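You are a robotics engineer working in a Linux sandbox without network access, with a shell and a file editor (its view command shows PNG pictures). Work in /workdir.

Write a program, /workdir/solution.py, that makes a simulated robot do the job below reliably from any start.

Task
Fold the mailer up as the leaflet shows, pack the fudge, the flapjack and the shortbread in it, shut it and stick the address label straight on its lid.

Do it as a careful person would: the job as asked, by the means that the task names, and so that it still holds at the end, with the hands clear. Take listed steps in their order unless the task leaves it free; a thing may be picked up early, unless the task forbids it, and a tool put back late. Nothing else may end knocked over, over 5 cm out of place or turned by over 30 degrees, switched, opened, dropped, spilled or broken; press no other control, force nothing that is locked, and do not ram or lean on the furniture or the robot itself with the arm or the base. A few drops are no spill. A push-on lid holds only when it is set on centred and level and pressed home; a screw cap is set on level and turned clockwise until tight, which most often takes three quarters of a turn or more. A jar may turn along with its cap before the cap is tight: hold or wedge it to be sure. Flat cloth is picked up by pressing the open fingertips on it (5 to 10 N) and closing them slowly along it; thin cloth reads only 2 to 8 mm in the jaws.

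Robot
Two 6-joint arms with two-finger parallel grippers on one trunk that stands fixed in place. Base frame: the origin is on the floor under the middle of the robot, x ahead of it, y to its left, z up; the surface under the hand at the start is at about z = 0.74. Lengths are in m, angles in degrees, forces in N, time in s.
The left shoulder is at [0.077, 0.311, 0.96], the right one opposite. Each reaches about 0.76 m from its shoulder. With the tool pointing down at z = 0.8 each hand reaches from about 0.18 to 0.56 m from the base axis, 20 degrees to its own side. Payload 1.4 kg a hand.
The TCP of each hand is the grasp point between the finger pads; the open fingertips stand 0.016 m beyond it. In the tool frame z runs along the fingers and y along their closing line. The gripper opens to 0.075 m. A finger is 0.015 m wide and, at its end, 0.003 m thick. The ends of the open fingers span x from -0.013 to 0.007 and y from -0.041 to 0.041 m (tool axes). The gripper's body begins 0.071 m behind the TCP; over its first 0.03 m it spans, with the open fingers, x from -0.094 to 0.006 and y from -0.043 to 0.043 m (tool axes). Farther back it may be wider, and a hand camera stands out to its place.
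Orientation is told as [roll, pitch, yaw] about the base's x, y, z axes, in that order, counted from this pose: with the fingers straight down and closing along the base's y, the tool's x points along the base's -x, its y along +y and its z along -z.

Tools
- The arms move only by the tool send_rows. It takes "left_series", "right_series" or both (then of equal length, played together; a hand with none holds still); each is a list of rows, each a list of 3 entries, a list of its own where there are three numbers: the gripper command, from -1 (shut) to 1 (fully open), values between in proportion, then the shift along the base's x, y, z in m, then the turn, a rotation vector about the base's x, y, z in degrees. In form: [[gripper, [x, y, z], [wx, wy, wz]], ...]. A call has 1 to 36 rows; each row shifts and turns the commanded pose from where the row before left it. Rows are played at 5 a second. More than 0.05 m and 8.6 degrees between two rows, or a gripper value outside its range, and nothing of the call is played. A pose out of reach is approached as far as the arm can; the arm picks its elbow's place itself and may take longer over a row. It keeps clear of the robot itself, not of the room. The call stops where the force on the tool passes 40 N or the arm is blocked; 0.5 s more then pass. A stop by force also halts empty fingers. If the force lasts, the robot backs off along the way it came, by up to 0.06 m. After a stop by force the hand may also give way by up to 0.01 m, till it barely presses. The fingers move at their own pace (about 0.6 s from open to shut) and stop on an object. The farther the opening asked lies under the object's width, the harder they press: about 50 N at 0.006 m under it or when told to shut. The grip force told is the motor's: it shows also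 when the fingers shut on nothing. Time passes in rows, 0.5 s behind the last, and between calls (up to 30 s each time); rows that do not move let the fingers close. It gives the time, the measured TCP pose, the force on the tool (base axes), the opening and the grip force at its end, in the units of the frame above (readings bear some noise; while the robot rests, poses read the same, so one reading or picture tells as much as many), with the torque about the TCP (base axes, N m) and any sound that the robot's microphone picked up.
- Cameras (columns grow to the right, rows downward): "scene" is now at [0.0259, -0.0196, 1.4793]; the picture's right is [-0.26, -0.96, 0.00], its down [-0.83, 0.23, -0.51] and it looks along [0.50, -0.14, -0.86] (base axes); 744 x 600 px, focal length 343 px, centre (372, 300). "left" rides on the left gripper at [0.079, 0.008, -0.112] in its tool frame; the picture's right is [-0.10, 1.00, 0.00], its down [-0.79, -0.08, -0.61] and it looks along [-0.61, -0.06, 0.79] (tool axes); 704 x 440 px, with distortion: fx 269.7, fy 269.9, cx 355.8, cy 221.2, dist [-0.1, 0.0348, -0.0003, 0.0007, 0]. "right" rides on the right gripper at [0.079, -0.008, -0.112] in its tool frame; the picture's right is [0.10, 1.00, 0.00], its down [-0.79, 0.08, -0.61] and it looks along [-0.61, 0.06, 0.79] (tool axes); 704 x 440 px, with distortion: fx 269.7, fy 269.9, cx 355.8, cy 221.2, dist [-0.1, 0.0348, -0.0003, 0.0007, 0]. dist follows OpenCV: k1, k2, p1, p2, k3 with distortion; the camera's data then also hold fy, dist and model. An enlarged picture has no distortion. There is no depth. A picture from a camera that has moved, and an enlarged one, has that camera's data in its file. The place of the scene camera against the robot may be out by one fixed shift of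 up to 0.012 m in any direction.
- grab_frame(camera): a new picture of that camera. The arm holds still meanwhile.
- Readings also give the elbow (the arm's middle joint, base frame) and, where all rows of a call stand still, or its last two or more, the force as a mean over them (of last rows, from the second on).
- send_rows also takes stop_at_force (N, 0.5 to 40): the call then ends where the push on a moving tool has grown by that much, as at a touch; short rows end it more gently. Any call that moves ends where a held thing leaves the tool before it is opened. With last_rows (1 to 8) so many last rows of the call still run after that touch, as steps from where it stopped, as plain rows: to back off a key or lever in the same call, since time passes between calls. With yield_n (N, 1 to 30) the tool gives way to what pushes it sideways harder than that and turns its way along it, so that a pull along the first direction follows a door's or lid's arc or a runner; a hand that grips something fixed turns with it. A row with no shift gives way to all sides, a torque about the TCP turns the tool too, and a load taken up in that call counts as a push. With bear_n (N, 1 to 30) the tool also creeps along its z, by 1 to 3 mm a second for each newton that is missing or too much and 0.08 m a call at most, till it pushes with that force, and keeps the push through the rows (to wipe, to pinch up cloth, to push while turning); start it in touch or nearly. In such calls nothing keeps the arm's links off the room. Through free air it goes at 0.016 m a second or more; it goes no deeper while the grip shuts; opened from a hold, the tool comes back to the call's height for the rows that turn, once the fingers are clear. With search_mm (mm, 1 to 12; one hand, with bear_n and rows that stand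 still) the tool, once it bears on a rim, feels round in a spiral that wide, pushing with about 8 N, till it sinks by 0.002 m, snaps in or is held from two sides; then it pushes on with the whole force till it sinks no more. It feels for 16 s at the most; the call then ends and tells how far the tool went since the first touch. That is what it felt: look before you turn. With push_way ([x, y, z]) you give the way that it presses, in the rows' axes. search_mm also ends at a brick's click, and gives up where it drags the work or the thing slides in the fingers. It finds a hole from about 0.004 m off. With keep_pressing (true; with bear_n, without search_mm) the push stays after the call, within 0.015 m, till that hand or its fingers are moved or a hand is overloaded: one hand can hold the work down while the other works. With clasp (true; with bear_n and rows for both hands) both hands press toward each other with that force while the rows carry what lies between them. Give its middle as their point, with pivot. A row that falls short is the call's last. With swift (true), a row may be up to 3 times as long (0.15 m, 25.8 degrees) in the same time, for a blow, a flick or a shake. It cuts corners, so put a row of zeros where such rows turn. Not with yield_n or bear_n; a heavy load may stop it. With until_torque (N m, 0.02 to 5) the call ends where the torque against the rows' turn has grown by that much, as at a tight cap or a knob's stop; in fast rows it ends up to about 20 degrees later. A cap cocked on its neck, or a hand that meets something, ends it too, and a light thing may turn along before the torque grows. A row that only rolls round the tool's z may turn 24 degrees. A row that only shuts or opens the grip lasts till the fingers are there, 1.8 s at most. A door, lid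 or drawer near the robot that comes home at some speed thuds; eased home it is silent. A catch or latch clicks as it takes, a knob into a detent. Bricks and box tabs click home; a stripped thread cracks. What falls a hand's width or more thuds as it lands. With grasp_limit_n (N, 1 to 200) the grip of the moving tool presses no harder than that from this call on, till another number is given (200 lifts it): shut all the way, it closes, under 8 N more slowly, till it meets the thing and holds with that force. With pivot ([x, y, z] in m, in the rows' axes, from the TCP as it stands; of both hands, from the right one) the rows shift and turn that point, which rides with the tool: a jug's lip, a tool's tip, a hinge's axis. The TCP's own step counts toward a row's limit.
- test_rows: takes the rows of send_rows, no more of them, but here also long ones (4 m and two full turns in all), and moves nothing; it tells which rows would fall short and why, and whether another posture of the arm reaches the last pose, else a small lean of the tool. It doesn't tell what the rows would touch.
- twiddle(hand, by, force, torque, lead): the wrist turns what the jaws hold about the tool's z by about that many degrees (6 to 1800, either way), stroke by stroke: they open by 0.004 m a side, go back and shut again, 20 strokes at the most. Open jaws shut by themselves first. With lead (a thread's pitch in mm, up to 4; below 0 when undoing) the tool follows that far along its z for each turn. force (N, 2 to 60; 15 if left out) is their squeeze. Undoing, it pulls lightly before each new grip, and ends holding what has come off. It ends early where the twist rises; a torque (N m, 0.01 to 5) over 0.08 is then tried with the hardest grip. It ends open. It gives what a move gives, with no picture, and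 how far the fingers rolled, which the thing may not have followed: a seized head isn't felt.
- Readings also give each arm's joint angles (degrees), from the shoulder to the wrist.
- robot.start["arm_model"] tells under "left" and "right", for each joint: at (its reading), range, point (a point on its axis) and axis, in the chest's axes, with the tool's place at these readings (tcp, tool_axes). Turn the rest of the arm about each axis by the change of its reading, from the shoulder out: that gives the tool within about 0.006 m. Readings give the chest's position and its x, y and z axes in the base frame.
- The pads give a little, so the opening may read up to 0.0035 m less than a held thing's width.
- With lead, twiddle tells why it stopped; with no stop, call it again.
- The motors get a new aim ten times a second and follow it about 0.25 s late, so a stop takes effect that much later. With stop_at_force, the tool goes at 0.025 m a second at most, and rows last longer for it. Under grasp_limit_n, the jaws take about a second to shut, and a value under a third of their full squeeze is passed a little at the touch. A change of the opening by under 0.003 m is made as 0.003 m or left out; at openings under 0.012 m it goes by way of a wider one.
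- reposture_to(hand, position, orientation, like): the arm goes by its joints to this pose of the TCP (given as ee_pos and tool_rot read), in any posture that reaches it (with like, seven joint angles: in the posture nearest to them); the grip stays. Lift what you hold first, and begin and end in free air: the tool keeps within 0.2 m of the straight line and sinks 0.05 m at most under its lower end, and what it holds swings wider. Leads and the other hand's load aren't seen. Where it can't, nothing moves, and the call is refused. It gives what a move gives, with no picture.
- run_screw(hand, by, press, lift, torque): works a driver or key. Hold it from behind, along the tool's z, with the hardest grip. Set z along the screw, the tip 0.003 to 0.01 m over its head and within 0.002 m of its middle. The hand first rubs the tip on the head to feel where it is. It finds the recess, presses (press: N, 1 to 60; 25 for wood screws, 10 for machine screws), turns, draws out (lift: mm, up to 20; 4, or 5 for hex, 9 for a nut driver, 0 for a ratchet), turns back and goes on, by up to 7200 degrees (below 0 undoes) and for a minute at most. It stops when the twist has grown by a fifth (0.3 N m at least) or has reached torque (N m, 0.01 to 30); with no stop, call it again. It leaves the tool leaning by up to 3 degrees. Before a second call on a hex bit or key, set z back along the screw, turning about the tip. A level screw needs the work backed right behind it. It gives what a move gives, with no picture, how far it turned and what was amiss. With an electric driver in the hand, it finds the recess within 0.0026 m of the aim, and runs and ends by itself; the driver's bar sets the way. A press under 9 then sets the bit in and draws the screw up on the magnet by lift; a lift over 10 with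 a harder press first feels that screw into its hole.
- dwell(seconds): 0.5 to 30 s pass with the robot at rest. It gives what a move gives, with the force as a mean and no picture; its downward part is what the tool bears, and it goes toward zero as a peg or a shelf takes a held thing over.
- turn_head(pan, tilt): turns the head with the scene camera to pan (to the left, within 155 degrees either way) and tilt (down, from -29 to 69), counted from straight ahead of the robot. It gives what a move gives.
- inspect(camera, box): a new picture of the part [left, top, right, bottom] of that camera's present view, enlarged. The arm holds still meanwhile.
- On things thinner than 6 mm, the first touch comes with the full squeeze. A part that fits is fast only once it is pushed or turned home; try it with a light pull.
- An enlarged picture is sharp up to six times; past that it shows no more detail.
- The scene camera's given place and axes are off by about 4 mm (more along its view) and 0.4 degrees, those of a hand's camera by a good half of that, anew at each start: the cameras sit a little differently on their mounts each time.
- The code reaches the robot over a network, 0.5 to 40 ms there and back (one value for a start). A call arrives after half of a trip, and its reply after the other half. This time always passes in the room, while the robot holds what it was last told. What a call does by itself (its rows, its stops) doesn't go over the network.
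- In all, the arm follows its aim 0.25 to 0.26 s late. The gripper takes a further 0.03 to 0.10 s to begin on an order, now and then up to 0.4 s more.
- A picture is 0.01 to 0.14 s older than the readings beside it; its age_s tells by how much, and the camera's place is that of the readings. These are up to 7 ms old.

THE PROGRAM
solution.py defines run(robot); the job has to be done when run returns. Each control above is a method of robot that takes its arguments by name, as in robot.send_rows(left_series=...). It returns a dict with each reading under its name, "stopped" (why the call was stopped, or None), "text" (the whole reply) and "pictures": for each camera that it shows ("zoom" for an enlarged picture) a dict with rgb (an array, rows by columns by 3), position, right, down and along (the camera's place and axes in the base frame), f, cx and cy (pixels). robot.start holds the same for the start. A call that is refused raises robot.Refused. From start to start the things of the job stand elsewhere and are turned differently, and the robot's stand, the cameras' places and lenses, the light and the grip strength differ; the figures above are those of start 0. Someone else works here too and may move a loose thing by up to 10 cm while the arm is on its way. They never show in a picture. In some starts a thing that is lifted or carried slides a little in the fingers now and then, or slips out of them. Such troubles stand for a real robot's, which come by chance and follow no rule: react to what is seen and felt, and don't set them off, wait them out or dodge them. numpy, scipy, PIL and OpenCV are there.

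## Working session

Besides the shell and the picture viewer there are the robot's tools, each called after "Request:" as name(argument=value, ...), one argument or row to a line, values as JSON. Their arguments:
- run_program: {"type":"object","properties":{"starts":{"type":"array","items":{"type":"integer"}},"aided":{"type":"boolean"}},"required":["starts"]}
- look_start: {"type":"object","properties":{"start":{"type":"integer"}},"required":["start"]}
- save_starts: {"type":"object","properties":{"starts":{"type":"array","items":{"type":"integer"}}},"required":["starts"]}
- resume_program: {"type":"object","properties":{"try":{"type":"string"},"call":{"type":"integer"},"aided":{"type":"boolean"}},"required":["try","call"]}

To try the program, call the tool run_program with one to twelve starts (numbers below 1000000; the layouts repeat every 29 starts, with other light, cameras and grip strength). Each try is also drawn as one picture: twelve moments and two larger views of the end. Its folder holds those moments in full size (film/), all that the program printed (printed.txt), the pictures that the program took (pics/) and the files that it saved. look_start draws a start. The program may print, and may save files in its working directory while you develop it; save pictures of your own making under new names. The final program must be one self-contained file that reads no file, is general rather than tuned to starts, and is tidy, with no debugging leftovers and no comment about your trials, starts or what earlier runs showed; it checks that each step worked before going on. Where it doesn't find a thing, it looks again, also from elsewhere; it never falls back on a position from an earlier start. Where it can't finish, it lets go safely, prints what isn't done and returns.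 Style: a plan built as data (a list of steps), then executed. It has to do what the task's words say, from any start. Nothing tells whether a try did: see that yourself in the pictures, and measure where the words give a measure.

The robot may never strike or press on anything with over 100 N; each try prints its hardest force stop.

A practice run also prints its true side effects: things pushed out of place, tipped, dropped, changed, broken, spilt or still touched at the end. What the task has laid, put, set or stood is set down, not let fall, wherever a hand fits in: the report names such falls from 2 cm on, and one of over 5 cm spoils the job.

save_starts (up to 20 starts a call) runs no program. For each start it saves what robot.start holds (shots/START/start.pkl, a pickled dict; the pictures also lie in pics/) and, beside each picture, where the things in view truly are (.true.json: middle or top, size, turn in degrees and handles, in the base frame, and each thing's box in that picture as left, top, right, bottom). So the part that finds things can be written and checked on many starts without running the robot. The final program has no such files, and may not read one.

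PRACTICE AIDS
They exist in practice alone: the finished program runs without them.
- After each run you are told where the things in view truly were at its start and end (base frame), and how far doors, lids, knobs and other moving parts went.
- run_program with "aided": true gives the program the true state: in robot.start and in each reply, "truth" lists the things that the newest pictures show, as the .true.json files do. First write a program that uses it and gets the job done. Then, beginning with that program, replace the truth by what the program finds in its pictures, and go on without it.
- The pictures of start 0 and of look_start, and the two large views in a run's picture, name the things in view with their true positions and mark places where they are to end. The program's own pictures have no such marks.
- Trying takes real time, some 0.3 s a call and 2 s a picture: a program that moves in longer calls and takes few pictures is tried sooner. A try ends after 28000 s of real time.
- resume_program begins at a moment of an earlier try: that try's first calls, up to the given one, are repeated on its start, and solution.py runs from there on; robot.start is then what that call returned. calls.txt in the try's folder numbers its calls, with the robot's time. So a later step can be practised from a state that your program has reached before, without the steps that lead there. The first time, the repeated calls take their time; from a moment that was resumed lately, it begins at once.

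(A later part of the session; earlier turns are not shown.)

View /workdir/pics/m_end130.png

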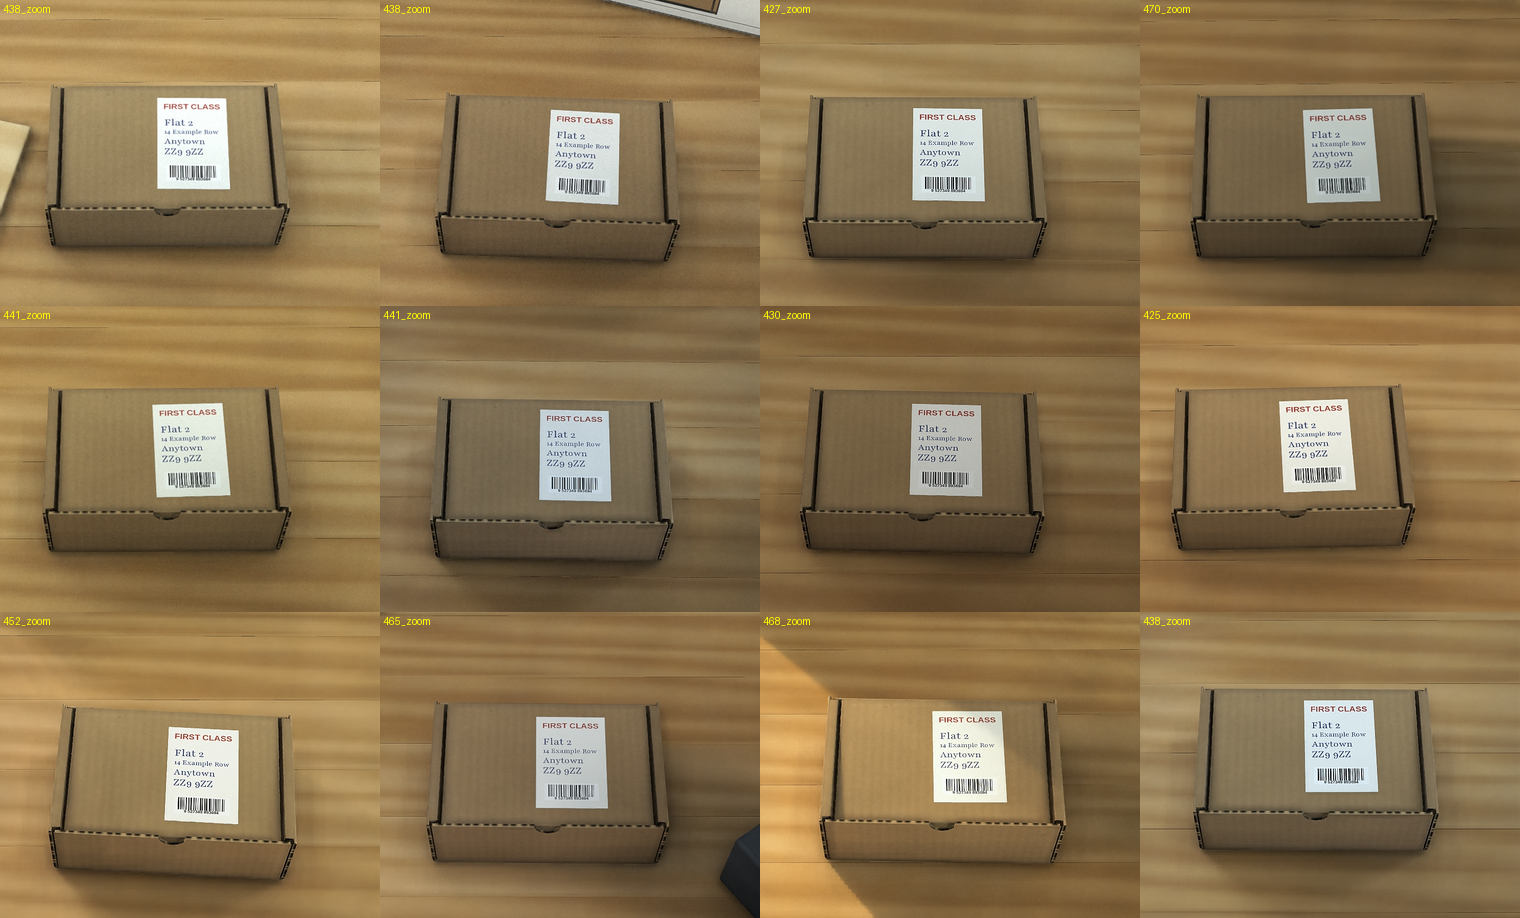

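View /workdir/pics/m_pack130.png

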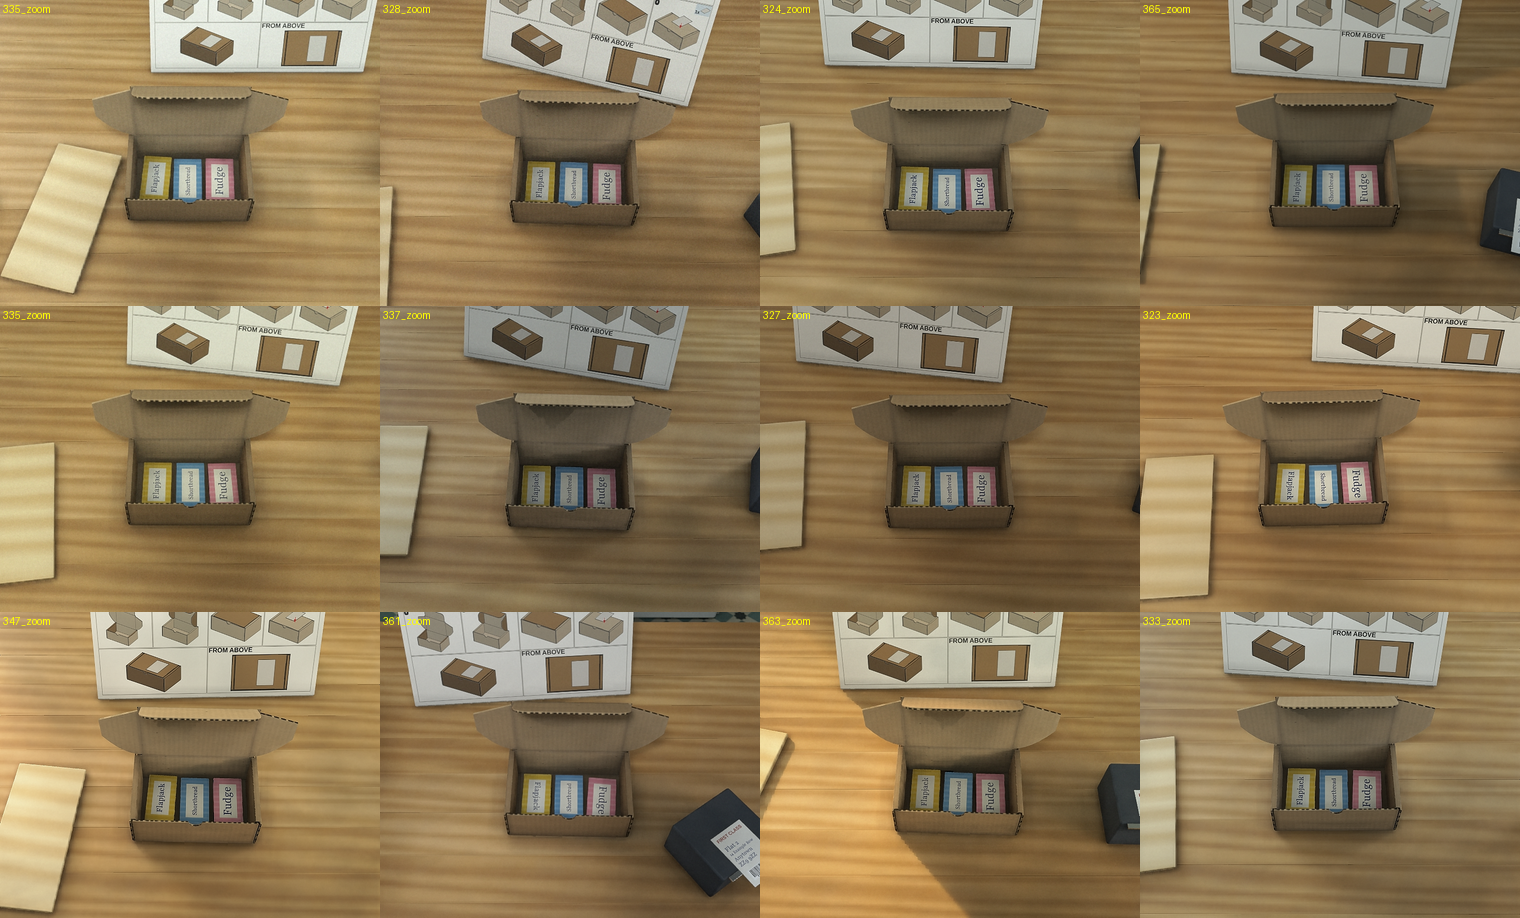

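```bash
cd /workdir && python3 -m py_compile solution.py && echo compiles; grep -nE "open\(|imread|imwrite|pickle|np\.load|np\.save|truth|\.json" solution.py | head; grep -nE "^(import|from) " solution.py; grep -niE "#.*(start [0-9]|trial|earlier run|run [0-9]|debug|todo)" solution.py | head; for s in $(seq 297 308); do echo -n "$s: "; tail -1 runs/130_start$s/printed.txt; done; grep -h "not firmly" runs/130_start*/printed.txt
```

```text
compiles
6:import copy
7:import re
8:from collections import namedtuple
9:from contextlib import suppress
11:import cv2
12:import numpy as np
13:from scipy.spatial.transform import Rotation
297: The mailer is folded, packed, shut and labelled.
298: The mailer is folded, packed, shut and labelled.
299: The mailer is folded, packed, shut and labelled.
300: The mailer is folded, packed, shut and labelled.
301: The mailer is folded, packed, shut and labelled.
302: The mailer is folded, packed, shut and labelled.
303: The mailer is folded, packed, shut and labelled.
304: The mailer is folded, packed, shut and labelled.
305: The mailer is folded, packed, shut and labelled.
306: The mailer is folded, packed, shut and labelled.
307: The mailer is folded, packed, shut and labelled.
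308: The mailer is folded, packed, shut and labelled.
Trying to pack the fudge: the fudge is not firmly in the jaws.
Trying to pack the flapjack: the flapjack is not firmly in the jaws.
```

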